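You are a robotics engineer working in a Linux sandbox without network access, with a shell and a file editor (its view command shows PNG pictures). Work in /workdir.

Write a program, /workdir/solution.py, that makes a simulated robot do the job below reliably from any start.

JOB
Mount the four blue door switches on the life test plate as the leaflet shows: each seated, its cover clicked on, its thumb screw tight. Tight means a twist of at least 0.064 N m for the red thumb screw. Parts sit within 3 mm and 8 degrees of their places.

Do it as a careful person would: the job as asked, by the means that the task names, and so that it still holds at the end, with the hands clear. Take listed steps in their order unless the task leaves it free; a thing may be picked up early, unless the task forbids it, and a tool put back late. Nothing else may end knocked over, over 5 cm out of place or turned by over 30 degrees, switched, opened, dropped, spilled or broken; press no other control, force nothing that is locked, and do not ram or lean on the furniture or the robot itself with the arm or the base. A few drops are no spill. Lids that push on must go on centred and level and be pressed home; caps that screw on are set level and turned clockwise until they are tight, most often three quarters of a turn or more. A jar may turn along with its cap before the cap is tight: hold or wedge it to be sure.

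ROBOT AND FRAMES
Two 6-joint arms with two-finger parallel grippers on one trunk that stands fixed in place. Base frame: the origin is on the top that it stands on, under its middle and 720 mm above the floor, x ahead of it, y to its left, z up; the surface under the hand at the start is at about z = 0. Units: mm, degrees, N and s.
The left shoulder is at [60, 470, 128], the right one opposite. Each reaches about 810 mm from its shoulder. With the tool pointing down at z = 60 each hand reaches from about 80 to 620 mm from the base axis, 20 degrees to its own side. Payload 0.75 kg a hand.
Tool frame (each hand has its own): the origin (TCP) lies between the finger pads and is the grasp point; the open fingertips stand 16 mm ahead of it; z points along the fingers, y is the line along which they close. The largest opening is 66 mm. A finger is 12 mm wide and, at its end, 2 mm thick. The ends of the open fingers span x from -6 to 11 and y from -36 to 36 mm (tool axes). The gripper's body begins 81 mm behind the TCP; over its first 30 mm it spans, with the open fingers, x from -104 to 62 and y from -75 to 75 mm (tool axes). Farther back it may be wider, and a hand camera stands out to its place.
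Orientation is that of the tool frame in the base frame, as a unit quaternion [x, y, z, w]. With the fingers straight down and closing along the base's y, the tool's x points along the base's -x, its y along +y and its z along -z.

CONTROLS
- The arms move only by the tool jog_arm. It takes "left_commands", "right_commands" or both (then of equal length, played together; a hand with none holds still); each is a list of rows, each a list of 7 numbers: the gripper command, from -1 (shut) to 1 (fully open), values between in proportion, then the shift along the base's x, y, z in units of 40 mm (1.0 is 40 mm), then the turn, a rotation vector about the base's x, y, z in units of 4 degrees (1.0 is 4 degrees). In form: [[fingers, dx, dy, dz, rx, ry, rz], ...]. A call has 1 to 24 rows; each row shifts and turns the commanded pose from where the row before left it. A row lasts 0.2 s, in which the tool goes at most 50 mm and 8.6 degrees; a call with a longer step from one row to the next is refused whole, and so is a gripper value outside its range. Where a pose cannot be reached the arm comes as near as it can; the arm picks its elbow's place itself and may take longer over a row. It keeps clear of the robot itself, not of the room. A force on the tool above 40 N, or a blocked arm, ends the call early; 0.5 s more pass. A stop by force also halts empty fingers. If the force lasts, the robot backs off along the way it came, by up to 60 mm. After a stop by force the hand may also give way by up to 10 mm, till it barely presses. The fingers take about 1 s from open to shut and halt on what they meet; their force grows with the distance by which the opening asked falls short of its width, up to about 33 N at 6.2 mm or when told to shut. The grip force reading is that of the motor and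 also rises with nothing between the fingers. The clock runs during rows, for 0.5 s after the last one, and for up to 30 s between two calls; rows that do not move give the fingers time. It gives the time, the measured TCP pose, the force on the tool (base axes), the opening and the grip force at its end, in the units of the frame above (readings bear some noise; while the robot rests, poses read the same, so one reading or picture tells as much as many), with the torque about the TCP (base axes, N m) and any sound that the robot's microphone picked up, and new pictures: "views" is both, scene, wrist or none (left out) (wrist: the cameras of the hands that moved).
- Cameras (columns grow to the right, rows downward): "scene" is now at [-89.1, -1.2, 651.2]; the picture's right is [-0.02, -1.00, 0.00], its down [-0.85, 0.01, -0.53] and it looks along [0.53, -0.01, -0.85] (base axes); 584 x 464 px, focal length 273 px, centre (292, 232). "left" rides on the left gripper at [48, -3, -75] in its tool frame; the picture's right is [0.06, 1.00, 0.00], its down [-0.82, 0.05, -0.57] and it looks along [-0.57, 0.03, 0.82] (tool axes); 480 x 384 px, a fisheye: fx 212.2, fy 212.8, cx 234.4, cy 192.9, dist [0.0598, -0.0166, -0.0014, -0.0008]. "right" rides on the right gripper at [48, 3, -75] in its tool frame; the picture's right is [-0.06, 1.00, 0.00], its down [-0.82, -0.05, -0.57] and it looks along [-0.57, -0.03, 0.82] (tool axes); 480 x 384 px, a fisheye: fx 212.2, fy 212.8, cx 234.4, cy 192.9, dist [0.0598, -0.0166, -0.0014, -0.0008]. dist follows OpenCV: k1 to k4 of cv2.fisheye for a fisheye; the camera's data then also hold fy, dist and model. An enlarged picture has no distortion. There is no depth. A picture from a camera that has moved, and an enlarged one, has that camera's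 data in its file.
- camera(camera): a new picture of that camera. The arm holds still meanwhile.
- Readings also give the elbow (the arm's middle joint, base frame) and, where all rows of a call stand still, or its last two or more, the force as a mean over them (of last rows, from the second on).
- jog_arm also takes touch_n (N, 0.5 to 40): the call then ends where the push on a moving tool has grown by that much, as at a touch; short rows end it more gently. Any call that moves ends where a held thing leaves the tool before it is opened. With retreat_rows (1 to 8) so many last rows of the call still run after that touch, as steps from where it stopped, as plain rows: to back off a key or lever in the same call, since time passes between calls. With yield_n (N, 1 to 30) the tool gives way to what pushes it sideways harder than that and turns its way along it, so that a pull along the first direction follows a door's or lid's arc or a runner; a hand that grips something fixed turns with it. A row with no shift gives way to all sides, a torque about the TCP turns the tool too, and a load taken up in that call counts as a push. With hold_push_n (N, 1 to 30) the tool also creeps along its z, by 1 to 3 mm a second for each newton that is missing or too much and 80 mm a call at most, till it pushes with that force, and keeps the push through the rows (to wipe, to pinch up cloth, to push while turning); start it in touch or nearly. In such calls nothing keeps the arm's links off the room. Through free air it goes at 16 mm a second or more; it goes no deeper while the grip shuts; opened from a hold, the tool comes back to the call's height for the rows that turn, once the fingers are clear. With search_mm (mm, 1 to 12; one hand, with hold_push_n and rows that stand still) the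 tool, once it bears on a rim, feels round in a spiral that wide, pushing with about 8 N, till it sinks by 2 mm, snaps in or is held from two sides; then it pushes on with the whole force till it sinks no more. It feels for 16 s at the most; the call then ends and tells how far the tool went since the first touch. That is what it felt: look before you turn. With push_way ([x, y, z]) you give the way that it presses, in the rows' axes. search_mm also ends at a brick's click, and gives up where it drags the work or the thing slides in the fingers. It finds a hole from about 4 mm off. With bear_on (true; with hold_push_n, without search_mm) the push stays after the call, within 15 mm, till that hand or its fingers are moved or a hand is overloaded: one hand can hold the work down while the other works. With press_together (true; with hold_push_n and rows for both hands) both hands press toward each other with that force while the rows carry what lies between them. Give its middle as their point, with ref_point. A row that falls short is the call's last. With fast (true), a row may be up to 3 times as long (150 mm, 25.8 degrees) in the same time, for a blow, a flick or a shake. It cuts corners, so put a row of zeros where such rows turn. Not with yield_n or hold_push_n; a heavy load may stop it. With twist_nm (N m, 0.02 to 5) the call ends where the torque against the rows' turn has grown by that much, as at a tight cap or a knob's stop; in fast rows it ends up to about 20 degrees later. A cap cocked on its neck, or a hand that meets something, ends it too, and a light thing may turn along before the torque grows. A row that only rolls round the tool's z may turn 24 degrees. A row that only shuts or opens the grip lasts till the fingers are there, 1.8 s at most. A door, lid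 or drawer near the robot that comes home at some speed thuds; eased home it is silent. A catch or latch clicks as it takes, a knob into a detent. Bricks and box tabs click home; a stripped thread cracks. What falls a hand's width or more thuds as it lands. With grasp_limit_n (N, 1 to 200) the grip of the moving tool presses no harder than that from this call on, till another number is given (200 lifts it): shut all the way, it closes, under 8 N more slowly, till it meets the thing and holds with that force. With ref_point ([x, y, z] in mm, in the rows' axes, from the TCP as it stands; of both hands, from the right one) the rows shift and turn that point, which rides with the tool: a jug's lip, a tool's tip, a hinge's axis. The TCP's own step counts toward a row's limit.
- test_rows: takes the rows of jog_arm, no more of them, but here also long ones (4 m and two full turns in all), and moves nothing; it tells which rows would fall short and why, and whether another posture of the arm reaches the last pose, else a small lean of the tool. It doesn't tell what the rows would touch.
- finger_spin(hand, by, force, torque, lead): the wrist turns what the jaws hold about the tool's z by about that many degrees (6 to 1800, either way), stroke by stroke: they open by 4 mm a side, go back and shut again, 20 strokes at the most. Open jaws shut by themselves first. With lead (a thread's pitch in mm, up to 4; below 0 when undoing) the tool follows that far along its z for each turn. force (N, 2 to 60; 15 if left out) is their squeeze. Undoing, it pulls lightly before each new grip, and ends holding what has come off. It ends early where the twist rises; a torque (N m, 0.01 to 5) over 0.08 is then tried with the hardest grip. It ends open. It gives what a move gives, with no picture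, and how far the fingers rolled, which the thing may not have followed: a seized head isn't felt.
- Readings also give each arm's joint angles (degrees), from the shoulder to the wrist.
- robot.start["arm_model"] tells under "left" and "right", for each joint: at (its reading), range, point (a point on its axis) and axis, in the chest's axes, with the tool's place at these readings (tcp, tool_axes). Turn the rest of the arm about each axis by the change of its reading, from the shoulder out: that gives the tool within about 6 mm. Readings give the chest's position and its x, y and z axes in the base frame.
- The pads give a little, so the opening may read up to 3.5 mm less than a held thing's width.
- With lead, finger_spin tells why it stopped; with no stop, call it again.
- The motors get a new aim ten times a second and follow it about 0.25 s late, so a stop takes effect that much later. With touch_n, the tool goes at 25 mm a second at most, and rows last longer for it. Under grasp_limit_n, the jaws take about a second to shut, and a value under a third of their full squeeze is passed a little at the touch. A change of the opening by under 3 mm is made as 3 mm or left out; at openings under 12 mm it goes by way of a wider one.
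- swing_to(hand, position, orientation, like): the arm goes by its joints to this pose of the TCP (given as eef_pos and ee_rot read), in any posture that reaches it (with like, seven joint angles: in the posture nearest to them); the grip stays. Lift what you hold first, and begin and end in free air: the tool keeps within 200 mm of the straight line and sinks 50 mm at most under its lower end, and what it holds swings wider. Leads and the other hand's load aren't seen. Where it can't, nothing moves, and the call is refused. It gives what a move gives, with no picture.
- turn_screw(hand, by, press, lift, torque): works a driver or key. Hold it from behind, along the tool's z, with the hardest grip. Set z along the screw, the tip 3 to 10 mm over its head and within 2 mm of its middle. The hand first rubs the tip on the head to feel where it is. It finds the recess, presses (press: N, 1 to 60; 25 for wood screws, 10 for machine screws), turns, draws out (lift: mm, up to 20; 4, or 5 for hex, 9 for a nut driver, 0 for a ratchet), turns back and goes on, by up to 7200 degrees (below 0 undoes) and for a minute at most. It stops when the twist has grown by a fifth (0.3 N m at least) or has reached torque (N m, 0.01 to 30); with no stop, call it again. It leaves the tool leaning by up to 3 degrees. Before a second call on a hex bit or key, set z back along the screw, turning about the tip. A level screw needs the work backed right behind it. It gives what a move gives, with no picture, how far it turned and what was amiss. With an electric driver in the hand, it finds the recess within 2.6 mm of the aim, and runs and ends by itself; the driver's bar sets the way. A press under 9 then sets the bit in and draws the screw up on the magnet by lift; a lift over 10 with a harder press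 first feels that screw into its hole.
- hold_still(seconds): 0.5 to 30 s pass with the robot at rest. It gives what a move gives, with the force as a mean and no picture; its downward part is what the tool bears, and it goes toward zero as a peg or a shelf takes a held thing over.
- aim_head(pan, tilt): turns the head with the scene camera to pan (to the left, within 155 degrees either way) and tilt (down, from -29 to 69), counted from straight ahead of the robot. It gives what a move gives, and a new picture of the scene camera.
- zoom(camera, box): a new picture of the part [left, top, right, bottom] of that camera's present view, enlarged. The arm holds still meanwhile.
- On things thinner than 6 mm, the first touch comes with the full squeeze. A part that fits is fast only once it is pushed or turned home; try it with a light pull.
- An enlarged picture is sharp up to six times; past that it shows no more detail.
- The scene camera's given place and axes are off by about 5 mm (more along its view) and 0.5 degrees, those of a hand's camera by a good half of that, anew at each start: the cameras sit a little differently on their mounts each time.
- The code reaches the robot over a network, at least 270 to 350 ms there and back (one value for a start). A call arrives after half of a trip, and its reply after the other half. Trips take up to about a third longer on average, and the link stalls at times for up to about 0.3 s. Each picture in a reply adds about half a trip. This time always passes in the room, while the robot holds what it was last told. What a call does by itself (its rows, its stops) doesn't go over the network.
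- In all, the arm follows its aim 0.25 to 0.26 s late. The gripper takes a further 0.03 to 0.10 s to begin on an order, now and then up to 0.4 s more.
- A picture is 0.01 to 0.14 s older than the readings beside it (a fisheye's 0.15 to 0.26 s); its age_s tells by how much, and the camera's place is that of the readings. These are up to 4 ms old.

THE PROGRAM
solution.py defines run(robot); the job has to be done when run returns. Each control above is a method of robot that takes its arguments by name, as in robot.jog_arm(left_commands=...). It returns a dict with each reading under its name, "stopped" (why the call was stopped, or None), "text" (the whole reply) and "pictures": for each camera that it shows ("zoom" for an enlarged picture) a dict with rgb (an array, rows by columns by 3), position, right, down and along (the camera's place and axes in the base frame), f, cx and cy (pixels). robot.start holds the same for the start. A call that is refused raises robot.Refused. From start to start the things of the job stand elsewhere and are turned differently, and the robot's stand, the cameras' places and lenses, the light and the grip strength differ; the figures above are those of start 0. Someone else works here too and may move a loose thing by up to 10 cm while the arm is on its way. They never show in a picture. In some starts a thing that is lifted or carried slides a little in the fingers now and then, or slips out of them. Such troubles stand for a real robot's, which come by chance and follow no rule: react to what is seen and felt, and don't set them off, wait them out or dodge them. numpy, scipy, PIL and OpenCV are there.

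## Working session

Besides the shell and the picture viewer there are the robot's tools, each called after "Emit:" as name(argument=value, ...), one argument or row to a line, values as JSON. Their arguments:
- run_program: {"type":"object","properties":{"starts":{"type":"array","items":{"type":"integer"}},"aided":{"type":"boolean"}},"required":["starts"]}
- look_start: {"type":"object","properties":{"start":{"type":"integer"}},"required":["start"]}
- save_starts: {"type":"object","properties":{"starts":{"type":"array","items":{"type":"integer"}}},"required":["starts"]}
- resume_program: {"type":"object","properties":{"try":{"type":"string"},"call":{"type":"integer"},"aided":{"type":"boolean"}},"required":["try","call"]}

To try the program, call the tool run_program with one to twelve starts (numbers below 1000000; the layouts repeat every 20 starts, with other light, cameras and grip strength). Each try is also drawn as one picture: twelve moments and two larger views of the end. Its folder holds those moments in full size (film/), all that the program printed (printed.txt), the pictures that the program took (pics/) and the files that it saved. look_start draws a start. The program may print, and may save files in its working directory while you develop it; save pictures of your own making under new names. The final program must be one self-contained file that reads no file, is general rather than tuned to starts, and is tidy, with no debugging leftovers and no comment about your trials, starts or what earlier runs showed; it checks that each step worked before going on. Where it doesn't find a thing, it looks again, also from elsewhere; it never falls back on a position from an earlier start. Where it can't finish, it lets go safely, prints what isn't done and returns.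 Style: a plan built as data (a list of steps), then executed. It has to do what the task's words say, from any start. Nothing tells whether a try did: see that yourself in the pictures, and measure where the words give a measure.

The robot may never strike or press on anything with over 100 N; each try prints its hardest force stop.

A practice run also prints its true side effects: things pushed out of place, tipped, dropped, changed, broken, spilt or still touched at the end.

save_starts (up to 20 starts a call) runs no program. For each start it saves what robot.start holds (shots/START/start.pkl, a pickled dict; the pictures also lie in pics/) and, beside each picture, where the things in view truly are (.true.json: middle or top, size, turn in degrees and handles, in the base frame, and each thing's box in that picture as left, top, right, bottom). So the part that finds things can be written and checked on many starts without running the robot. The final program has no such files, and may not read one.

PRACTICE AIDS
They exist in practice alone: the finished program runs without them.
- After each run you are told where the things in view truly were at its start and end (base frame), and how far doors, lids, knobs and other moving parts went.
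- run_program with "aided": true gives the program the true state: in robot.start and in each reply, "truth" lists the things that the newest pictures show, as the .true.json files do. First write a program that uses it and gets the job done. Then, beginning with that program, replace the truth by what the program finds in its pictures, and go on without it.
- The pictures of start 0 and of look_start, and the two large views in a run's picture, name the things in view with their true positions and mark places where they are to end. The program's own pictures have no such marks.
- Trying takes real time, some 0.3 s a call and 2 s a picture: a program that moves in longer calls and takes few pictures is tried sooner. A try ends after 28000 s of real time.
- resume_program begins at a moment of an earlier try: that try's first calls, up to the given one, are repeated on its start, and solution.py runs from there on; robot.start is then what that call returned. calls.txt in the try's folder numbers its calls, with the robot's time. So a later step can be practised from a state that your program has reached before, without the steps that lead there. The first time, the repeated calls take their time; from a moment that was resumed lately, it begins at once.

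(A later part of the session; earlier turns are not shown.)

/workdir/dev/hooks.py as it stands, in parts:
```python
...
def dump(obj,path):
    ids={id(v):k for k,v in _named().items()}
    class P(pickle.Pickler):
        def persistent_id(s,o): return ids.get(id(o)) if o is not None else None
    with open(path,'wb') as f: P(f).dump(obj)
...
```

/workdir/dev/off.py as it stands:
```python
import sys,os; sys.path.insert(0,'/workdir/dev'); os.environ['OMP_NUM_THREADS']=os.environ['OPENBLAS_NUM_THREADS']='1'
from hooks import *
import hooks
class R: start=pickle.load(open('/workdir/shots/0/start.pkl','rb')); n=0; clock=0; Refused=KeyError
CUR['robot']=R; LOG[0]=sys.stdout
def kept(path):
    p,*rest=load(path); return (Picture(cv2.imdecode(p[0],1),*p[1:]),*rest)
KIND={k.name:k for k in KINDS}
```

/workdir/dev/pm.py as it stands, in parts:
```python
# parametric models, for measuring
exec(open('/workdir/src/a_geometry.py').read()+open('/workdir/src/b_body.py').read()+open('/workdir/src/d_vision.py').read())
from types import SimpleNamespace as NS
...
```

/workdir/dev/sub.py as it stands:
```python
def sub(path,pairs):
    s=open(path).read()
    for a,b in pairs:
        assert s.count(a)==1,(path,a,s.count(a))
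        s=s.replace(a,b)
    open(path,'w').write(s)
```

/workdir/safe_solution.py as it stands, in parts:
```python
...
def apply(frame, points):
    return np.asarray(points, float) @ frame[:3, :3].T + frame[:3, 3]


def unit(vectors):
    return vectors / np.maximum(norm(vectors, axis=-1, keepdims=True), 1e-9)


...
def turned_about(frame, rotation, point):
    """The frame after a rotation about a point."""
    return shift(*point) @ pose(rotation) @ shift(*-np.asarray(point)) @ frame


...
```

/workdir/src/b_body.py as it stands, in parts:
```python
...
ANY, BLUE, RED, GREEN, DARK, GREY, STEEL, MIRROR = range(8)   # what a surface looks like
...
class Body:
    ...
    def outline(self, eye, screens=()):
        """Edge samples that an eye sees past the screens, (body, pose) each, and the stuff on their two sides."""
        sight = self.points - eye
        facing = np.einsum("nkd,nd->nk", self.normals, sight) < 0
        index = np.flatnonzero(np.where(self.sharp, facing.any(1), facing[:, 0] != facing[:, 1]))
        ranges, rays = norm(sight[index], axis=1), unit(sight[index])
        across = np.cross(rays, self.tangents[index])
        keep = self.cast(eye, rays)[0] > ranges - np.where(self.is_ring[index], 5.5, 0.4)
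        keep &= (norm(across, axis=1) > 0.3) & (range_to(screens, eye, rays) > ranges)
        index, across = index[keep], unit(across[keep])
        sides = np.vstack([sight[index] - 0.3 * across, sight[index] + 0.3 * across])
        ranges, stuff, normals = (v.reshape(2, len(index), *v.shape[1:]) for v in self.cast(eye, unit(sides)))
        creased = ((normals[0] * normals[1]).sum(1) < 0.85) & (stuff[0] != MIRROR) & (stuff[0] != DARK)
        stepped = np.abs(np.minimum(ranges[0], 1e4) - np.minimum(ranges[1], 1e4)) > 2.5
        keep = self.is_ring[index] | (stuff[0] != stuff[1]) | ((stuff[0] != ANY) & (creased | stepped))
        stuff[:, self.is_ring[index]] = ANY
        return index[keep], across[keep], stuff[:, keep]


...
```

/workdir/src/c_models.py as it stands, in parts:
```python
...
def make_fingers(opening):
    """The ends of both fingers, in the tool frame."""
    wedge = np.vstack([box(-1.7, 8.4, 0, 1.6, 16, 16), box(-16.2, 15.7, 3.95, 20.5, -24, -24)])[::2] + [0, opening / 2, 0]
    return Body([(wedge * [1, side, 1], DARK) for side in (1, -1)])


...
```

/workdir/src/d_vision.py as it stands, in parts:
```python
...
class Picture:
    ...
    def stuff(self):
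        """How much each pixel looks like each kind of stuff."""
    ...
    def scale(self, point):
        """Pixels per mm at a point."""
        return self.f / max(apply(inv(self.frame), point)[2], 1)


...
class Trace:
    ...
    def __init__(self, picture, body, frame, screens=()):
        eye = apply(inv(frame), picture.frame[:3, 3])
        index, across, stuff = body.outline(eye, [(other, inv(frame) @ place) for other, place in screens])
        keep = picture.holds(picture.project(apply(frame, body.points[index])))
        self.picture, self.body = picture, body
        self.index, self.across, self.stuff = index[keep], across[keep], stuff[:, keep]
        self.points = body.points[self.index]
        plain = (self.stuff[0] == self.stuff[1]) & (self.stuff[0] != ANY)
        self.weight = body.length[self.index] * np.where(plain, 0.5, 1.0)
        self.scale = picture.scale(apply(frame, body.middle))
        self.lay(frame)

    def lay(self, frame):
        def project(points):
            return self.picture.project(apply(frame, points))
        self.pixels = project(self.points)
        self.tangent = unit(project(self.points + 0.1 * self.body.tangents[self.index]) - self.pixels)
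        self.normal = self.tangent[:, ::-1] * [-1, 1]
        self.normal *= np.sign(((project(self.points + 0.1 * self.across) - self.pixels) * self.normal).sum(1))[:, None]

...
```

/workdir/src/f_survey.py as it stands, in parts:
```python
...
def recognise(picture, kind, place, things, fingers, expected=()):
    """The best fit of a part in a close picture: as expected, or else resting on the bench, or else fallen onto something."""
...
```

```bash
cd /workdir; cat dev/hooks.py dev/spies.py; cat dev/rec3.py; cat dev/sv3.py; cat dev/sus1.py
```

```text
"""development wrapper: logs, overlays, checkpoints around the real program"""
import glob as _g, os, pickle, sys, time, io, traceback
_SRC=os.environ.get('SRC') or globals().get('_SRC','/workdir/src')
for _f in sorted(_g.glob(_SRC+'/[a-y]_*.py')): exec(compile(open(_f).read(),_f,'exec'))
np.set_printoptions(precision=1,suppress=True,linewidth=220,floatmode='fixed')
LOG=[None]; CUR=dict(robot=None,pic=None,n=0,fit=None,job=None)
def log(*a):
    if LOG[0] is None: LOG[0]=open('dev.txt','w',buffering=1)
    r=CUR['robot']; print('%4d %6.1f'%(r.n if r else 0,r.clock if r else 0),*a,file=LOG[0])
class Logged:
    def __init__(s,robot,n=0): s._r=robot; s.n=n; s.clock=0; s.start=robot.start; s.Refused=robot.Refused; s.f=open('calls.pkl','wb')
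    def __getattr__(s,name):
        def call(**kw):
            try: r=getattr(s._r,name)(**kw)
            except s.Refused as e:
                log('REFUSED',name,e); raise
            s.n+=1; s.clock=r.get('clock',s.clock)
            if s.clock>CUR.get('cap',1e9): log('CAP'); raise Stop()
            pickle.dump(dict(n=s.n,call=name,kw=kw,r={k:v for k,v in r.items() if k!='pictures'}),s.f); s.f.flush()
            extra=[l for l in r['text'].split('\n') if l and not l.startswith(('left_','right_','chest','head pan','clock','left joints allow','right joints allow'))]
            if name not in('zoom','camera','aim_head') and (extra or r['stopped']): log('    said',name,extra)
            return r
        return call
def tw(T): return np.r_[T[:3,3],rotvec(T)]
def draw(pic,body,frame,screens=(),img=None):
    im=np.ascontiguousarray(pic.rgb[...,::-1]) if img is None else img
    t=Trace(pic,body,frame,screens)
    if len(t.index)<2: return im
    t.match(frame,1.5*t.tolerance)
    for p,g,o,s,l in zip(t.pixels,t.tangent,t.offset,t.strength,t.body.length[t.index]):
        c=(0,255,0) if abs(o)<t.tolerance and s>.25 else (0,255,255) if s>.25 and abs(o)<2*t.tolerance else (255,0,255)
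        h=g*min(l*t.scale*.25,2.5)
        cv2.line(im,tuple(((p-h)*16).astype(int)),tuple(((p+h)*16).astype(int)),c,1,cv2.LINE_AA,4)
    return im
def show(name,pic,items,screens=()):
    im=pic.rgb[...,::-1].copy()
    for b,f in items: im=draw(pic,b,f,[s for s in list(screens)+list(items) if s[1] is not f],img=im)
    cv2.imwrite('o%04d_%s.jpg'%(CUR['robot'].n,name),im,[cv2.IMWRITE_JPEG_QUALITY,88])
# ---- checkpoints
def _named():
    d={n:globals()[n] for n in 'SWITCH COVER SCREW PLATE HOLDER CARRIER LEAFLET POLE ARM_BASE'.split()}
    for k in KINDS:
        d[k.name+'.body']=k.body
        for i,p in enumerate(k.pinches): d['%s.p%d'%(k.name,i)]=p
    d['robot']=CUR['robot']; return d
def dump(obj,path):
    ids={id(v):k for k,v in _named().items()}
    class P(pickle.Pickler):
        def persistent_id(s,o): return ids.get(id(o)) if o is not None else None
    with open(path,'wb') as f: P(f).dump(obj)
def load(path):
    d=_named()
    class U(pickle.Unpickler):
        def persistent_load(s,k): return d[k]
        def find_class(s,m,n): return globals()[n] if m in('hooks','__main__') else super().find_class(m,n)
    return U(open(path,'rb')).load()
def wrap(owner,name):
    def deco(fn):
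        orig=globals()[name] if owner is None else getattr(owner,name)
        new=lambda *a,**k:fn(orig,*a,**k)
        if owner is None: globals()[name]=new
        else: setattr(owner,name,new)
    return deco
def desc(m):
    if not m: return str(m)
    return '%s %s(%d,%d) p%d o%d t%d q%s->%s(%d,%d) t%d c%.1f'%(m.arm.side[0],m.part.kind.name[:2],*m.part.middle[:2],m.pinch is not m.part.kind.pinches[0],m.opening,tilt(m.tool),m.arm.solve(m.tool).round().astype(int),'M' if m.mounts else 'S',*apply(m.goal,m.part.kind.body.middle)[:2],tilt(m.goal@m.grasp),m.cost)
def pdesc(p): return '%s(%d,%d,%d|%d)'%(p.kind.name[:2],*p.middle,angle_between(p.frame[:3,2],UP))
def force(a): return np.array(a.reply[a.side+'_contact_force'])
exec(open('/workdir/dev/spies.py').read())
class Stop(BaseException): pass
def dev_run(robot,resume=None,steps=None,then=None,cap=2300,drops=0,attempts=None):
    robot=CUR['robot']=Logged(robot); done=set()
    if resume:
        robot.n,names,job=load(resume); done={s for s in PLAN if s.name in names}
    else: job=Job(robot)
    CUR.update(job=job,done=done,steps=steps,cap=cap)
    if attempts: globals()['ATTEMPTS']=attempts
    if drops:
        rng=np.random.default_rng(int(os.getcwd().split('start')[-1])); CUR['drops']={}
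        for k in KINDS:
            for st in rng.choice(list(STATIONS),drops,replace=False):
                CUR['drops'][k.name,str(st)]=(0,0,28) if rng.random()<.35 else (int(rng.uniform(-35,45)),int(rng.uniform(-45,45)),int(rng.uniform(40,55)))
        log(CUR['drops'])
    try:
        if then: return then(job)
        left=carry_out(job,done)
        log('END cpu %.0f'%time.process_time(),[s.name for s in left][:1]); print('not done: '+left[0].name if left else 'all done','at',robot.clock,'calls',robot.n)
    except Stop: print('stopped at',robot.clock,'after',len(done),'steps')
    except BaseException:
        log(traceback.format_exc()); raise
FITS=[]
def keep(name,pic,arm,kind,*x):
    dump(((cv2.imencode('.png',pic.rgb)[1],pic.f,pic.centre,pic.frame),arm.pose,arm.opening,kind.name,*x),'k%04d_%s.pkl'%(CUR['robot'].n,name))
@wrap(Arm,'look')
def _(o,a,*x,**k):
    CUR['pic']=p=o(a,*x,**k); FITS.clear(); return p
@wrap(None,'fit')
def _(o,pic,body,*x,**k):
    f=o(pic,body,*x,**k); FITS.append((body,f)); return f
def bestq(body): 
    fs=[f for b,f in FITS if b is body]
    return best(fs) if fs else Fit(np.eye(4))
@wrap(None,'attempt')
def _(o,job,name,action,*args):
    names=[s.name for s in PLAN]
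    if name in names:
        index=names.index(name)
        if CUR.get('steps') and index>=CUR['steps']: raise Stop()
        dump((CUR['robot'].n,{s.name for s in CUR['done']},job),'ck%04d.pkl'%CUR['robot'].n)
        log('=====',index,name,'cpu %.0f'%time.process_time())
    def act(job,*args):
        try: action(job,*args)
        except (Trouble,job.robot.Refused) as e:
            log('TROUBLE',name,':',e); raise
    return o(job,name,act,*args)
@wrap(Bench,'pictures')
def _(o,b):
    CUR['scene']=r=o(b); return r
@wrap(Bench,'survey')
def _(o,b):
    t=time.process_time(); o(b)
    log('survey %.1fs'%(time.process_time()-t),'missing',[b.missing(k) for k in KINDS],' '.join(map(pdesc,b.loose)),'fixtures',len(b.fixtures))
    show('survey',CUR['scene'][1],[t for t in b.things() if t[0] not in(POLE,ARM_BASE,LEAFLET)])
    dump((b,[(p.rgb,p.f,p.centre,p.frame) for p in CUR['scene']]),'sv%04d.pkl'%CUR['robot'].n)
@wrap(Arm,'calibrate')
def _(o,a,seen,known):
    q=FITS[-1][1].quality; show('cal',CUR['pic'],[(PLATE,seen)],[a.fingers]); o(a,seen,known)
    log('  cal q%.2f'%q,'miss',tw(inv(known)@seen),'read',a.read.round().astype(int),'offsets',a.offsets)
@wrap(Arm,'measure_mount')
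def _(o,a):
    q=o(a); log('  mount q%.2f'%q,tw(a.mount@inv(a.stated_mount))); return q
@wrap(Job,'choose')
def _(o,j,parts,home):
    t=time.process_time(); m=o(j,parts,home); log('  choose',len(parts),desc(m),'%.1fs'%(time.process_time()-t)); return m
@wrap(Job,'look_at')
def _(o,j,a,kind,place,part=None):
    t=time.process_time(); f=o(j,a,kind,place,part); p=Part(kind,f.frame)
    keep('inspect' if part else 'seek',CUR['pic'],a,kind,part.frame if part else shift(*place),j.bench.things(part))
    log('  inspect' if part else '  seek',pdesc(p),'q%.2f'%f.quality,'('+' '.join('%.2f'%f.quality for b,f in FITS)+')','moved',p.middle-place,rotvec(f.frame@inv(part.frame)) if part else '','%.1fs'%(time.process_time()-t),'low %.1f'%kind.lowest(f.frame))
    show('inspect' if part else 'seek',CUR['pic'],[(kind.body,f.frame)],[a.fingers,*near(j.bench.things(part),p.middle,60)])
    return f
@wrap(None,'likely_places')
def _(o,pic,kind,known):
    r=o(pic,kind,known)
    if pic.f!=1200 and CUR['job']:
        log('  look around',kind.name,[tuple(p[:2].astype(int).tolist()) for p in r]); im=pic.rgb[...,::-1].copy()
        for i,p in enumerate(r): cv2.putText(im,str(i),tuple(pic.project(p).astype(int).tolist()),0,.5,(255,0,255),1)
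        cv2.imwrite('o%04d_around.jpg'%CUR['robot'].n,im); dump(((pic.rgb,pic.f,pic.centre,pic.frame),kind.name,known,CUR['job'].bench),'la%04d.pkl'%CUR['robot'].n)
    return r
@wrap(Job,'measure_grasp')
def _(o,j,m,pic):
    g=m.grasp; FITS.clear(); keep('hand',pic,m.arm,m.part.kind,g)
    try: o(j,m,pic)
    finally:
        c=apply(inv(g),m.pinch.centre); c2=apply(inv(m.grasp),m.pinch.centre)
        log('  in hand open %.1f'%m.arm.opening,'q',' '.join('%.2f'%f.quality for b,f in FITS),'change',c2-c,rotvec(inv(m.grasp)@g),'centre',c2)
        show('hand',pic,[(m.part.kind.body,m.arm.pose@inv(m.grasp))],[m.arm.fingers])
@wrap(Job,'sight')
def _(o,j,a,station,others=()):
    try: return o(j,a,station,others)
    finally:
        f=bestq(PLATE); at=shift(y=STATIONS[station],z=30)
        log('  sight q%.2f'%f.quality,tw(inv(j.bench.plate@at)@f.frame@at),'q',a.read.round().astype(int))
        show('sight',CUR['pic'],[(PLATE,f.frame)],[a.fingers,*((p.kind.body,p.frame) for p in [*j.bench.mounted.values(),*others])])
@wrap(Job,'sits')
def _(o,j,a,station,part):
    ok=o(j,a,station,part)
    f=bestq(part.kind.body); home=j.bench.home(part.kind,station); seen=j.bench.plate@inv(bestq(PLATE).frame)@f.frame
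    log('  check q%.2f'%f.quality,inv(home)[:3,:3]@(apply(seen,part.kind.body.middle)-part.middle),rotvec(inv(home)@seen) if part.kind is not SCREW else '%.1f'%angle_between(seen[:3,2],UP),'' if ok else 'DOUBT')
    show('check',CUR['pic'],[(part.kind.body,f.frame)],[a.fingers]); return ok
@wrap(Arm,'glide')
def _(o,a,goal,*x,**k):
    try: o(a,goal,*x,**k)
    finally: log('      glide z%.1f'%goal[2,3],'err',apply(a.pose,TIP)-apply(goal,TIP),'F',force(a),'open',a.opening)
@wrap(Arm,'travel')
def _(o,a,postures):
    t=CUR['robot'].clock
    try: o(a,postures)
    finally: log('    travel',a.side,len(postures),'to',a.pose[:3,3],'err',a.pose[:3,3]-a.tool(postures[-1])[:3,3],'%.1fs'%(CUR['robot'].clock-t))
@wrap(Arm,'anchor')
def _(o,a,aim=None):
    p=a.pose; f=force(a); o(a,aim); log('      anchor',a.side,'moved',tw(a.pose)[:3]-p[:3,3],rotvec(a.pose@inv(p)),'F',f,force(a))
@wrap(Arm,'set_opening')
def _(o,a,w,**k):
    p=a.pose; o(a,w,**k); log('      opening',w,'->',a.opening,'moved',a.pose[:3,3]-p[:3,3],'F',force(a),'grip',a.reply[a.side+'_grasp_force'])
@wrap(Arm,'push_down')
def _(o,a,f,rows,**k):
    p=a.pose; o(a,f,rows,**k); log('    push',f,k,'moved',a.pose[:3,3]-p[:3,3],'clicked',a.clicked)
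@wrap(Arm,'roll')
def _(o,a,*x,**k):
    p=a.pose; r=a.rolled
    try: o(a,*x,**k)
    finally: log('    roll %.0f -> %.0f'%(r,a.rolled),'moved',a.pose[:3,3]-p[:3,3],'M',a.reply[a.side+'_moment'][2],'F',force(a),'open',a.opening)
@wrap(Job,'lower')
def _(o,j,m,home):
    h=o(j,m,home); log('  lowered to',tw(inv(home)@m.arm.pose@inv(m.grasp))); return h
@wrap(Job,'recover')
def _(o,j):
    log('recover'); o(j)
@wrap(Job,'put_in')
def _(o,j,m,station):
    drops=CUR.get('drops'); key=(m.part.kind.name,station)
    if drops and key in drops and j.fits(m,m.part.kind.alike(j.bench.home(m.part.kind,station))):
        dx,dy,dz=drops.pop(key); a=m.arm
        j.go(a,shift(dx,dy,dz)@m.goal@m.grasp); log('FORCED DROP',key,(dx,dy,dz))
        a.set_opening(a.opening+16); a.grip=1.0; a.play([a.aim]*3); raise Trouble('dropped on purpose')
    return o(j,m,station)
@wrap(None,'plan_push')
def _(o,arms,place,plate,things,tried):
    t=time.process_time(); r=o(arms,place,plate,things,tried)
    log('PUSH at',apply(inv(plate),place),r and (r[0].side,apply(inv(plate)@r[1][4],TIP),apply(inv(plate)@r[1][-1],TIP),'tilt %d'%tilt(r[1][0]),r[0].solve(r[1][0]).round()),'%.1fs'%(time.process_time()-t)); return r
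@wrap(Bench,'suspects')
def _(o,b,kind):
    r=o(b,kind)
    if b.missing(kind) and b.last is not b.first and sys._getframe(2).f_code.co_filename.endswith('h_job.py'): log('  suspects',kind.name,[tuple(apply(inv(b.plate),p).round().astype(int).tolist()) for p in r])
    return r
from off import *
cases=pickle.load(open('/tmp/cases.pkl','rb'))
REC=[]
ob=hooks.believable
def bel(pic,kind,found,things):
    r=ob(pic,kind,found,things); REC.append((r,found)); return r
hooks.believable=bel
out={}
for i in [int(a) for a in sys.argv[2:]]:
    k,place=cases[i]; REC.clear()
    pic,tool,op,kind,before,things=kept(k); kind=KIND[kind]; fingers=(make_fingers(op),tool)
    things=[(b,f) for b,f in things if b is not kind.body or abs(f[2,3]-kind.home[2,3])<.1 or norm(f[:2,3]-place[:2])>45]
    r=recognise(pic,kind,place,things,fingers)
    REC.sort(key=lambda x:-x[0].quality)
    print(i,' | '.join('%.2f<-%.2f raw %s slid %s t%d'%(a.quality,b.quality,Part(kind,b.frame).middle,Part(kind,a.frame).middle-Part(kind,b.frame).middle,angle_between(a.frame[:3,2],UP)) for a,b in REC[:3]),flush=True)
"""regression of first surveys against layout truth"""
from off import *
import glob
from lay import things
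NAME={'switch':'blue door switch','cover':'grey switch cover','screw':'red thumb screw'}
for d in sys.argv[1:] or sorted(glob.glob('/workdir/runs/03[0-9]_*')):
    fs=sorted(glob.glob(d+'/sv*.pkl'))
    if not fs or int(fs[0][-8:-4])>40: continue
    b,pics=load(fs[0]); pics=[Picture(*p) for p in pics]; CUR['scene']=pics
    b.robot=None; b.pictures=lambda:pics; b.loose=[]; b.first=None
    t=time.process_time(); Bench.survey.__closure__[1].cell_contents(b) if 0 else [c.cell_contents for c in Bench.survey.__closure__ if c.cell_contents.__name__=='survey'][0](b); t=time.process_time()-t
    T=things(int(d.split('start')[-1])%20); out=[]
    off=np.median([min((np.array(x['centre'][:2])-p.middle[:2] for x in T if x['name']==NAME[p.kind.name]),key=norm,default=np.array([99,99])) for p in b.loose],0)
    for p in b.loose:
        e=min((norm(np.array(x['centre'][:2])-p.middle[:2]-off) for x in T if x['name']==NAME[p.kind.name]),default=99)
        out.append(pdesc(p)+('!%d'%e if e>7 else ''))
    print(d[-11:],'%.0fs'%t,[b.missing(k) for k in KINDS],off,[('H' if x is HOLDER else 'C' if x is CARRIER else 'L' if x is LEAFLET else 'T%dx%d'%tuple(2*x.high[:2]))+'(%d,%d)'%tuple(f[:2,3]) for x,f in b.fixtures[4:]],' '.join(out),flush=True)
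"""re-run the surveys after drops; show what is found and what is suspected"""
from off import *
import glob,re
orig=[c.cell_contents for c in Bench.survey.__closure__ if c.cell_contents.__name__=='survey'][0]
globals()['likely_places']=hooks.likely_places=[c.cell_contents for c in hooks.likely_places.__closure__ if c.cell_contents.__name__=='likely_places'][0]
tiles=[]
for d in sorted(glob.glob('/workdir/runs/034_start*')):
    if sys.argv[2:] and d[-2:] not in sys.argv[2:]: continue
    lines=open(d+'/dev.txt').read().split('\n'); want=False
    fs=sorted(glob.glob(d+'/sv*.pkl')); first=Picture(*load(fs[0])[1][1])
    for l in lines:
        if 'FORCED DROP' in l or 'slipped' in l: want=True
        m=re.match(r'\s*(\d+)\s+\S+ survey',l)
        if m and want:
            want=False; n=int(m.group(1))
            b,p=load(d+'/sv%04d.pkl'%n); pics=[Picture(*x) for x in p]
            prev=load([f for f in fs if int(f[-8:-4])<n][-1])[0]
            b.loose=[x for x in b.loose if any(close(x.frame,y.frame,6,30 if x.kind is not SCREW else 181) for y in load(fs[0])[0].loose)]
            b.pictures=lambda:pics; b.first=first; t=time.process_time(); old=list(b.loose); orig(b)
            sus={k.name:b.suspects(k) for k in KINDS if b.missing(k)}
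            pickle.dump(sus,open('/tmp/sus_%s_%d.pkl'%(d[-2:],n),'wb')); print(d[-2:],n,'%.0fs'%(time.process_time()-t),[b.missing(k) for k in KINDS],'new',[pdesc(x) for x in b.loose if not any(norm(x.middle-y.middle)<6 for y in old)],{k:[tuple(x.round().astype(int).tolist()) for x in v] for k,v in sus.items()},flush=True)
            v=pics[1].around(apply(b.plate,box(-70,130,-150,150,0,0)),0); im=v.rgb[...,::-1].copy()
            for x in b.loose: draw(v,x.kind.body,x.frame,img=im)
            for k in sus:
                for i,x in enumerate(sus[k]): cv2.circle(im,tuple(v.project(x).astype(int).tolist()),6,(0,255,255) if i==0 else (0,128,255),2)
            im=cv2.resize(im,(280,160),interpolation=cv2.INTER_AREA); cv2.putText(im,'%s:%d'%(d[-2:],n),(2,12),0,.45,(0,0,255),1,cv2.LINE_AA); tiles.append(im)
n=6; tiles+=[tiles[0]*0]*(-len(tiles)%n)
cv2.imwrite(sys.argv[1],np.vstack([np.hstack(tiles[i:i+n]) for i in range(0,len(tiles),n)]))
```

```bash
cd /workdir; ls runs/03[348]_*/k*_inspect.pkl | wc -l; ls runs/03[348]_*/k*_seek.pkl | wc -l; ls runs/03[348]_*/k*_hand.pkl | wc -l; for s in 51 52 58 61; do echo == $s; grep -nE "seek|TROUBLE|FORCED|suspects|PUSH" runs/038_start$s/dev.txt | cut -c1-150 | head -50; done
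```

```text
810
154
1284
== 51
95: 105  219.6 FORCED DROP ('switch', 'RL') (0, 0, 28)
97: 107  222.7 TROUBLE seat the switch at RL : dropped on purpose
106: 119  233.2   suspects switch [(4, -29, 30)]
109: 122  251.9   seek sw(301,28,29|59) q0.46 (0.17 0.16 0.18 0.16 0.13 0.14 0.11 0.07 0.18 0.23 0.50 0.51 0.52 0.19 0.51 0.21 0.19 0.50 0.22 0.20 0.2
240: 232  453.1 TROUBLE click on the cover at RL : the cover is not where it was
333: 312  611.1 TROUBLE click on the cover at FL : the fingers do not get round the cover
380: 360  698.6 FORCED DROP ('cover', 'FL') (0, 0, 28)
382: 362  701.9 TROUBLE click on the cover at FL : dropped on purpose
391: 374  711.7   suspects cover [(-39, 105, 14)]
394: 377  724.7   seek co(250,138,19|111) q0.38 (0.14 0.14 0.36 0.19 0.17 0.20 0.16 0.19 0.45 0.17 0.23 0.37 0.15 0.80 0.14 0.17 0.16 0.23 0.26 0.28 0
398: 381  736.5   seek co(275,222,36|60) q0.43 (0.10 0.06 0.29 0.28 0.33 0.22 0.33 0.35 0.52 0.81 0.21 0.34 0.28 0.20 0.58 0.34 0.21 0.37 0.15 0.40 0.
399: 382  736.5   seek co(273,207,26|119) q0.50 (0.07 0.08 0.23 0.14 0.21 0.17 0.31 0.33 0.49 0.65 0.29 0.64 0.50 0.62 0.59 0.59 0.35 0.35 0.25 0.18 0
400: 383  736.5   seek co(273,249,30|129) q0.73 (0.02 0.03 0.22 0.11 0.24 0.11 0.29 0.25 0.35 0.83 0.59 0.80 0.29 0.21 0.40 0.48 0.62 0.65 0.32 0.45 0
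418: 396  808.0 TROUBLE click on the cover at FL : no cover could be taken as it lay
427: 408  824.7   suspects cover [(-39, 105, 12)]
430: 411  842.2   seek co(267,136,24|68) q0.31 (0.13 0.16 0.36 0.19 0.16 0.16 0.18 0.24 0.21 0.15 0.12 0.17 0.19 0.24 0.27 0.33 0.16 0.20 0.55 0.15 0.
434: 415  863.6   seek co(392,249,33|136) q0.74 (0.06 0.08 0.28 0.33 0.38 0.36 0.30 0.29 0.47 0.76 0.34 0.45 0.27 0.49 0.41 0.31 0.47 0.24 0.25 0.30 0
456: 433  943.1 TROUBLE click on the cover at FL : the fingers shut to 0.0 mm on the cover
466: 446  954.7   suspects cover [(-39, 105, 14)]
469: 449  971.0   seek co(262,133,34|68) q0.39 (0.14 0.16 0.36 0.19 0.16 0.19 0.23 0.25 0.72 0.17 0.16 0.13 0.19 0.24 0.33 0.17 0.17 0.29 0.18 0.20 0.
473: 453  994.8   seek co(365,233,34|95) q0.44 (0.07 0.08 0.12 0.14 0.09 0.31 0.30 0.13 0.68 0.76 0.23 0.86 0.48 0.48 0.74 0.50 0.23 0.64 0.78 0.43 0.
474: 454  994.8   seek co(337,233,33|95) q0.61 (0.00 0.00 0.22 0.08 0.29 0.33 0.00 0.00 0.88 0.92 0.16 0.69 0.32 0.11 0.26 0.36 0.10 0.18 0.42 0.08 0.
480: 457 1021.5 PUSH at [ 42.0 185.0  35.3] ('left', array([ 42.0, 229.0,  20.0]), array([ 42.0, 157.0,  20.0]), 'tilt 0', array([ 35.0,   4.0, 117.0,
499: 475 1055.7 TROUBLE click on the cover at FL : no cover could be taken as it lay
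508: 488 1068.3   suspects cover [(-39, 105, 14)]
511: 491 1083.8   seek co(249,138,19|111) q0.38 (0.13 0.18 0.36 0.19 0.18 0.20 0.22 0.15 0.39 0.18 0.22 0.15 0.34 0.45 0.16 0.19 0.80 0.41 0.24 0.30 0
515: 495 1102.4   seek co(365,257,31|111) q0.56 (0.04 0.02 0.19 0.23 0.15 0.24 0.16 0.16 0.17 0.58 0.58 0.18 0.59 0.60 0.37 0.23 0.18 0.20 0.15 0.39 0
526: 503 1128.8 TROUBLE click on the cover at FL : the fingers shut to 0.0 mm on the cover
536: 516 1140.0   suspects cover [(-39, 105, 12)]
539: 519 1156.5   seek co(264,136,32|68) q0.42 (0.13 0.15 0.36 0.20 0.15 0.18 0.17 0.23 0.22 0.16 0.15 0.92 0.16 0.21 0.13 0.20 0.16 0.19 0.32 0.23 0.
543: 523 1175.8   seek co(368,262,31|95) q0.54 (0.09 0.09 0.32 0.32 0.35 0.27 0.19 0.34 0.42 0.87 0.37 0.54 0.55 0.20 0.23 0.47 0.31 0.39 0.29 0.80 0.
550: 526 1195.0 PUSH at [ 65.8 211.7  40.9] ('left', array([ 65.8, 167.7,  20.0]), array([ 65.8, 247.7,  20.0]), 'tilt 0', array([  41.0,   13.0,  105
570: 545 1246.6 TROUBLE click on the cover at FL : no cover could be taken as it lay
== 52
166: 176  344.7 FORCED DROP ('switch', 'FL') (6, -44, 48)
168: 178  347.9 TROUBLE seat the switch at FL : dropped on purpose
177: 192  358.3   suspects switch [(56, 133, 10)]
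180: 195  372.5   seek sw(353,193,20|86) q0.55 (0.18 0.17 0.14 0.19 0.24 0.27 0.16 0.14 0.32 0.20 0.60 0.17 0.35 0.61 0.28 0.45 0.38 0.60 0.27 0.18 0.
331: 330  620.9 FORCED DROP ('cover', 'FR') (-3, -43, 43)
333: 332  624.0 TROUBLE click on the cover at FR : dropped on purpose
342: 346  634.6   suspects cover [(-5, 0, 16), (-148, 279, 10)]
345: 349  648.9   seek co(145,319,10|89) q0.23 (0.33 0.33 0.37 0.34 0.38 0.36 0.32 0.37 0.47 0.37 0.22 0.27 0.50 0.60 0.33 0.34 0.44 0.39 0.41 0.45 0.
349: 353  661.9   seek co(382,92,24|128) q0.60 (0.06 0.06 0.10 0.22 0.11 0.11 0.33 0.22 0.65 0.68 0.64 0.65 0.27 0.64 0.63 0.18 0.13 0.14 0.14 0.27 0.
395: 391  761.5 TROUBLE click on the cover at FL : the cover is not where it was
404: 406  783.7   suspects cover [(-17, -2, 32), (-148, 277, 10)]
407: 409  800.5   seek co(305,59,20|122) q0.60 (0.12 0.11 0.51 0.34 0.29 0.21 0.36 0.42 0.53 0.41 0.47 0.39 0.23 0.42 0.64 0.66 0.44 0.42 0.38 0.39 0.
416: 416  842.6 TROUBLE click on the cover at FL : the cover is not where it was
425: 430  867.4   suspects cover [(-17, -2, 32), (-148, 279, 10)]
428: 433  887.5   seek co(269,53,34|74) q0.57 (0.12 0.10 0.49 0.32 0.32 0.39 0.43 0.48 0.48 0.41 0.47 0.20 0.48 0.37 0.40 0.41 0.63 0.40 0.36 0.36 0.3
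445: 448 1003.3 TROUBLE click on the cover at FL : the cover is not where it was
454: 463 1040.0   suspects cover [(-17, -2, 32), (-148, 279, 10)]
457: 466 1058.9   seek co(269,54,34|74) q0.59 (0.09 0.09 0.50 0.32 0.31 0.23 0.35 0.30 0.50 0.41 0.50 0.59 0.41 0.41 0.51 0.43 0.65 0.40 0.42 0.37 0.4
463: 469 1083.7 PUSH at [-3.8  1.6 33.2] ('left', array([40.2,  1.6, 31.0]), array([-87.8,   1.6,  31.0]), 'tilt 0', array([ 57.0,  33.0,  70.0,  -2.0
489: 494 1154.0 TROUBLE click on the cover at FL : no cover could be taken as it lay
498: 508 1164.9   suspects cover [(-39, 10, 14), (-148, 277, 10), (-100, 26, 10)]
501: 511 1186.7   seek co(266,62,12|175) q0.61 (0.41 0.53 0.50 0.31 0.45 0.30 0.63 0.44 0.65 0.52 0.56 0.52 0.52 0.54 0.48 0.55 0.42 0.54 0.53 0.49 0.
600: 603 1414.2 TROUBLE click on the cover at FL : the cover does not go into its place
985: 971 2119.4 FORCED DROP ('screw', 'FL') (2, -34, 41)
987: 973 2122.6 TROUBLE put in the screw at FL : dropped on purpose
1021:1009 2210.9 TROUBLE put in the screw at FL : the screw is not where it was
== 58
129: 134  267.1 FORCED DROP ('switch', 'FR') (-15, -26, 52)
131: 136  270.2 TROUBLE seat the switch at FR : dropped on purpose
139: 147  278.4   suspects switch [(-70, -7, 10)]
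142: 150  293.3   seek sw(233,98,7|85) q0.55 (0.31 0.29 0.32 0.25 0.60 0.60 0.37 0.29 0.36 0.28 0.49) moved [-5.2  0.8 -2.0]  1.7s low -0.2
314: 304  582.7 FORCED DROP ('cover', 'RL') (0, 0, 28)
316: 306  585.8 TROUBLE click on the cover at RL : dropped on purpose
494: 461  872.7 TROUBLE click on the cover at FL : no cover could be taken as it lay
515: 484  924.4 TROUBLE click on the cover at FL : the cover is not where it was
532: 502  968.6 TROUBLE click on the cover at FL : the cover is not where it was
539: 506  976.1 TROUBLE free the hands : the right arm was held up (out of reach)
546: 510  980.6 TROUBLE free the hands : the right arm was held up (out of reach)
553: 514  985.1 TROUBLE free the hands : the right arm was held up (out of reach)
560: 518  989.5 TROUBLE free the hands : the right arm was held up (out of reach)
== 61
99: 111  238.7 FORCED DROP ('switch', 'RL') (18, 18, 46)
101: 113  241.8 TROUBLE seat the switch at RL : dropped on purpose
110: 125  252.0   suspects switch [(23, -2, 18)]
113: 128  267.8   seek sw(345,43,23|56) q0.57 (0.20 0.25 0.19 0.13 0.21 0.14 0.12 0.15 0.15 0.20 0.26 0.21 0.23 0.24 0.23 0.28 0.12 0.42 0.16 0.24 0.3
120: 131  286.5 PUSH at [40.0 -6.6 24.1] ('left', array([84.0, -3.6, 20.0]), array([-52.0,  -3.6,  20.0]), 'tilt 11', array([49.0, 31.0, 76.0, 12.0, 6
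138: 148  330.9 TROUBLE seat the switch at RL : no switch could be taken as it lay
147: 160  340.8   suspects switch [(-5, 1, 16)]
150: 163  355.3   seek sw(308,49,24|54) q0.49 (0.11 0.19 0.16 0.22 0.21 0.17 0.18 0.29 0.18 0.21 0.53 0.30 0.28 0.16 0.31 0.33 0.22 0.22 0.13 0.54 0.1
156: 166  368.7 PUSH at [ 4.5 -1.6 24.6] ('left', array([48.5, -1.6, 20.0]), array([-55.5,  -1.6,  20.0]), 'tilt 0', array([  55.0,   33.0,   72.0,   
179: 189  415.3 TROUBLE seat the switch at RL : no switch could be taken as it lay
188: 202  427.8   suspects switch [(-64, -6, 10)]
191: 205  442.3   seek sw(251,39,7|84) q0.51 (0.34 0.21 0.24 0.33 0.32 0.26 0.56 0.26 0.34 0.32 0.51) moved [11.1 -5.0 -2.2]  1.5s low -0.5
285: 284  588.8 PUSH at [-53.4 -10.9   8.4] ('right', array([-50.4,  33.1,   3.5]), array([ -50.4, -166.9,    3.5]), 'tilt 15', array([67.0, 39.0, 65.
322: 321  661.6 TROUBLE seat the switch at FL : no switch could be taken as it lay
331: 333  671.5   suspects switch [(-69, -196, 10)]
334: 336  684.9   seek sw(244,-152,8|84) q0.58 (0.40 0.21 0.27 0.32 0.30 0.23 0.63 0.30 0.26 0.16 0.58) moved [10.0 -7.4 -1.8]  1.5s low -0.2
436: 425  842.0 FORCED DROP ('cover', 'RL') (44, 40, 42)
438: 427  845.0 TROUBLE click on the cover at RL : dropped on purpose
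447: 440  857.5   suspects cover [(25, 0, 18), (135, 191, 20)]
450: 443  872.5   seek co(429,219,33|112) q0.50 (0.09 0.06 0.06 0.19 0.23 0.10 0.17 0.24 0.35 0.81 0.70 0.38 0.81 0.72 0.35 0.69 0.44 0.24 0.20 0.76 0
454: 447  884.0   seek co(390,2,22|122) q0.48 (0.27 0.04 0.20 0.07 0.17 0.17 0.11 0.19 0.46 0.44 0.49 0.67 0.49 0.69 0.48 0.45 0.45 0.28 0.23 0.51 0.1
455: 448  884.0   seek co(392,26,18|121) q0.59 (0.29 0.28 0.16 0.07 0.17 0.15 0.09 0.25 0.65 0.42 0.31 0.44 0.45 0.27 0.46 0.42 0.62 0.62 0.26 0.51 0.
580: 552 1148.3 TROUBLE click on the cover at FL : the fingers shut to 0.0 mm on the cover
600: 573 1191.1 TROUBLE click on the cover at FL : the fingers shut to 0.0 mm on the cover
615: 589 1217.3 PUSH at [100.7 -45.6  27.0] ('left', array([ 56.7, -42.6,  20.0]), array([152.7, -42.6,  20.0]), 'tilt 11', array([54.0, 34.0, 71.0, 1
637: 610 1269.2 TROUBLE click on the cover at FL : no cover could be taken as it lay
718: 689 1432.2 FORCED DROP ('screw', 'RR') (13, 6, 49)
720: 691 1435.2 TROUBLE put in the screw at RR : dropped on purpose
959: 918 1898.0 TROUBLE put in the screw at FR : the screw is not where it was
```

```bash
cd /workdir/dev; cat > reg1.py <<'EOF'
"""recognise on stored close pictures: python3 reg1.py out.pkl kinds [every] [which]"""
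from off import *
import glob
out={}; kinds=sys.argv[2].split(','); every=int(sys.argv[3]) if sys.argv[3:] else 1; which=sys.argv[4].split(',') if sys.argv[4:] else ['seek','inspect']
files=[f for w in which for f in sorted(glob.glob('/workdir/runs/03[48]_*/k*_%s.pkl'%w))[::every if w=='inspect' else 1]]
if os.environ.get('PART'): files=files[int(os.environ['PART'])::2]
t0=time.time()
for f in files:
    try: pic,tool,op,kind,before,things=kept(f)
    except Exception as e: continue
    if kind not in kinds: continue
    kind=KIND[kind]; fingers=(make_fingers(op),tool); FITS.clear()
    if 'inspect' in f:
        place=apply(before,kind.body.middle); expected=[turned_about(before,rot(UP*yaw),place) for yaw in (-8,0,8)]
    else: place=before[:3,3]; expected=()
    r=recognise(pic,kind,place,things,fingers,expected)
    out[f]=(kind.name,r.quality,r.frame)
pickle.dump(out,open(sys.argv[1],'wb')); print(len(out),time.time()-t0)
EOF
cat > /tmp/e.py <<'EOF'
import sys; sys.path.insert(0,'/workdir/dev')
from sub import sub
sub('/workdir/src/d_vision.py',[("""        plain = (self.stuff[0] == self.stuff[1]) & (self.stuff[0] != ANY)
        self.weight = body.length[self.index] * np.where(plain, 0.5, 1.0)
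        self.scale = picture.scale(apply(frame, body.middle))
        self.lay(frame)
""","""        self.scale = picture.scale(apply(frame, body.middle))
        self.lay(frame)
        plain = (self.stuff[0] == self.stuff[1]) & (self.stuff[0] != ANY)
        _, cell, crowd = np.unique(self.pixels // (2 * self.scale) @ (1, 4096), return_inverse=True, return_counts=True)
        self.weight = body.length[self.index] * np.where(plain, 0.5, 1.0) * np.minimum(2 / crowd[cell], 1)
""")])
sub('/workdir/src/b_body.py',[("""        facing = np.einsum("nkd,nd->nk", self.normals, sight) < 0
""","""        facing = np.einsum("nkd,nd->nk", self.normals, unit(sight)) < -0.25 * self.is_ring[:, None]
""")])
EOF
python3 /tmp/e.py
(SRC=/workdir/snap/s_2100 python3 reg1.py /tmp/old_co.pkl cover 2 &  python3 reg1.py /tmp/new_co.pkl cover 2; wait)
```

```text
Still running in the background as job /tmp/bash_jobs.1000/b59f8eb741a2 (pid 9258).
```

```bash
cd /workdir; sed -n 501,600p runs/038_start52/dev.txt | grep -vE "glide|anchor|travel" | cut -c1-190
```

```text
 511 1186.7   seek co(266,62,12|175) q0.61 (0.41 0.53 0.50 0.31 0.45 0.30 0.63 0.44 0.65 0.52 0.56 0.52 0.52 0.54 0.48 0.55 0.42 0.54 0.53 0.49 0.55 0.61 0.51 0.37 0.65 0.43 0.52 0.32 0.65 0
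 511 1186.7   choose 1 l co(266,62) p0 o39 t6 q[  68   28   91  -10   62 -124]->S(160,200) t14 c40.7 10.1s
 515 1224.4   inspect co(265,62,6|161) q0.66 (0.66 0.66 0.38 0.54 0.62) moved [-1.6  0.0 -5.5] [ 1.1 19.2  1.4] 1.0s low 0.6
 515 1224.4   choose 1 l co(265,62) p0 o32 t16 q[  71   23  101  -20   48 -112]->S(185,-25) t15 c60.4 8.5s
 523 1246.1       opening 0 -> 21.4 moved [ 1.0 -1.3  0.1] F [-2.7  2.1  2.8] grip 33.1
 525 1248.2   in hand open 21.4 q 0.47 0.70 change [ 0.4  0.4 -2.9] [ 0.2 10.0  0.1] centre [ 4.0  0.4 13.8]
 532 1266.7       opening 33.4 -> 33.5 moved [-0.0  0.0  0.1] F [ 0.2 -0.2  0.3] grip 0.0
 533 1269.0   choose 1 l co(160,175) p0 o39 t0 q[ 71   7 125  -1  49  71]->S(160,175) t0 c34.0 2.6s
 536 1273.8   inspect co(158,176,6|160) q0.72 (0.72 0.72 0.70) moved [-1.7  1.1  1.0] [ 0.0 -0.0  1.4] 0.4s low 1.0
 536 1273.8   choose 1 l co(158,176) p0 o39 t0 q[ 71   6 125  -1  49  72]->S(160,175) t0 c34.0 2.4s
 541 1285.0       opening 0 -> 21.8 moved [-0.9 -0.0 -1.3] F [ 0.3 -1.6  0.0] grip 32.7
 543 1287.0   in hand open 21.6 q 0.71 0.75 change [-0.5  0.6 -1.0] [-0.1  0.2  0.9] centre [ 3.1  0.6 11.9]
 549 1299.2       opening 33.6 -> 33.7 moved [-0.0  0.1 -0.1] F [ 0.7  0.0 -0.4] grip 0.0
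 550 1301.5   choose 1 l co(160,175) p0 o39 t0 q[ 72   7 124  -2  50  13]->S(160,175) t0 c34.2 2.6s
 553 1306.8   inspect co(159,175,6|161) q0.71 (0.71 0.38 0.69) moved [-0.4  0.3  0.8] [0.0 0.0 0.9] 0.3s low 0.8
 553 1306.8   choose 1 l co(159,175) p0 o39 t1 q[ 72   7 124  -2  50  14]->S(160,175) t0 c34.2 2.8s
 558 1318.3       opening 0 -> 21.9 moved [ 0.3  1.3 -1.4] F [ 0.7 -1.0  5.0] grip 33.0
 560 1320.4   in hand open 21.9 q 0.76 0.81 change [-0.6  0.7 -1.4] [0.1 0.1 0.5] centre [ 2.3  0.7 10.6]
 566 1334.3       opening 33.9 -> 33.8 moved [0.3 0.1 0.1] F [ 0.9 -0.6 -1.3] grip 0.1
 567 1336.6   choose 1 l co(160,175) p0 o39 t5 q[ 68   3 129   4  44 124]->S(110,225) t5 c34.8 2.1s
 570 1341.4   inspect co(161,173,6|161) q0.65 (0.66 0.45 0.50 0.41 0.62) moved [ 1.4 -1.2  1.0] [-0.0  0.0  0.4] 0.8s low 1.0
 570 1341.4   choose 1 l co(161,173) p0 o39 t6 q[ 68   4 129   4  44 125]->S(110,225) t6 c34.8 2.2s
 575 1352.8       opening 0 -> 21.8 moved [ 0.2 -0.5  0.1] F [ 0.1 -0.2 -0.4] grip 32.9
 577 1355.0   in hand open 21.8 q 0.82 0.84 change [ 0.3  0.6 -0.9] [ 0.4 -0.0  0.7] centre [ 2.9  0.6 11.4]
 583 1367.1       opening 33.8 -> 33.7 moved [-0.2 -0.6  0.0] F [-0.5 -0.5  0.0] grip 0.1
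 584 1369.5   choose 1 l co(110,225) p0 o39 t51 q[  50   20  125   34   77 -152]->S(160,200) t48 c13.3 0.8s
 588 1380.0   inspect co(107,227,6|159) q0.59 (0.59 0.55 0.32 0.33 0.26 0.29 0.41 0.30 0.50 0.54 0.48) moved [-2.3  2.2  0.5] [-1.7 -1.2 -6.7] 1.9s low -0.1
 588 1380.0   choose 1 l co(107,227) p0 o39 t49 q[  52   20  124   31   78 -154]->S(160,200) t48 c9.6 0.9s
 593 1391.1       opening 0 -> 21.8 moved [-0.2  0.3 -0.5] F [-0.5 -0.1  0.9] grip 33.0
 595 1393.2   in hand open 21.8 q 0.56 0.68 change [ 0.8  0.6 -4.8] [2.0 0.1 0.2] centre [3.5 0.6 7.2]
 602 1411.8       opening 33.8 -> 33.8 moved [0.0 0.1 0.0] F [-0.2  0.5 -0.2] grip 0.1
 603 1414.2 TROUBLE click on the cover at FL : the cover does not go into its place
```

```bash
sleep 120; cat /tmp/bash_jobs.1000/b59f8eb741a2/stdout /tmp/bash_jobs.1000/b59f8eb741a2/stderr; ls /tmp/*_co.pkl; ps aux | grep reg1 | head
```

```text
agent     9436  0.0  0.0   4320  2664 ?        S    21:19   0:00 grep reg1ls: cannot access '/tmp/*_co.pkl': No such file or directory
```

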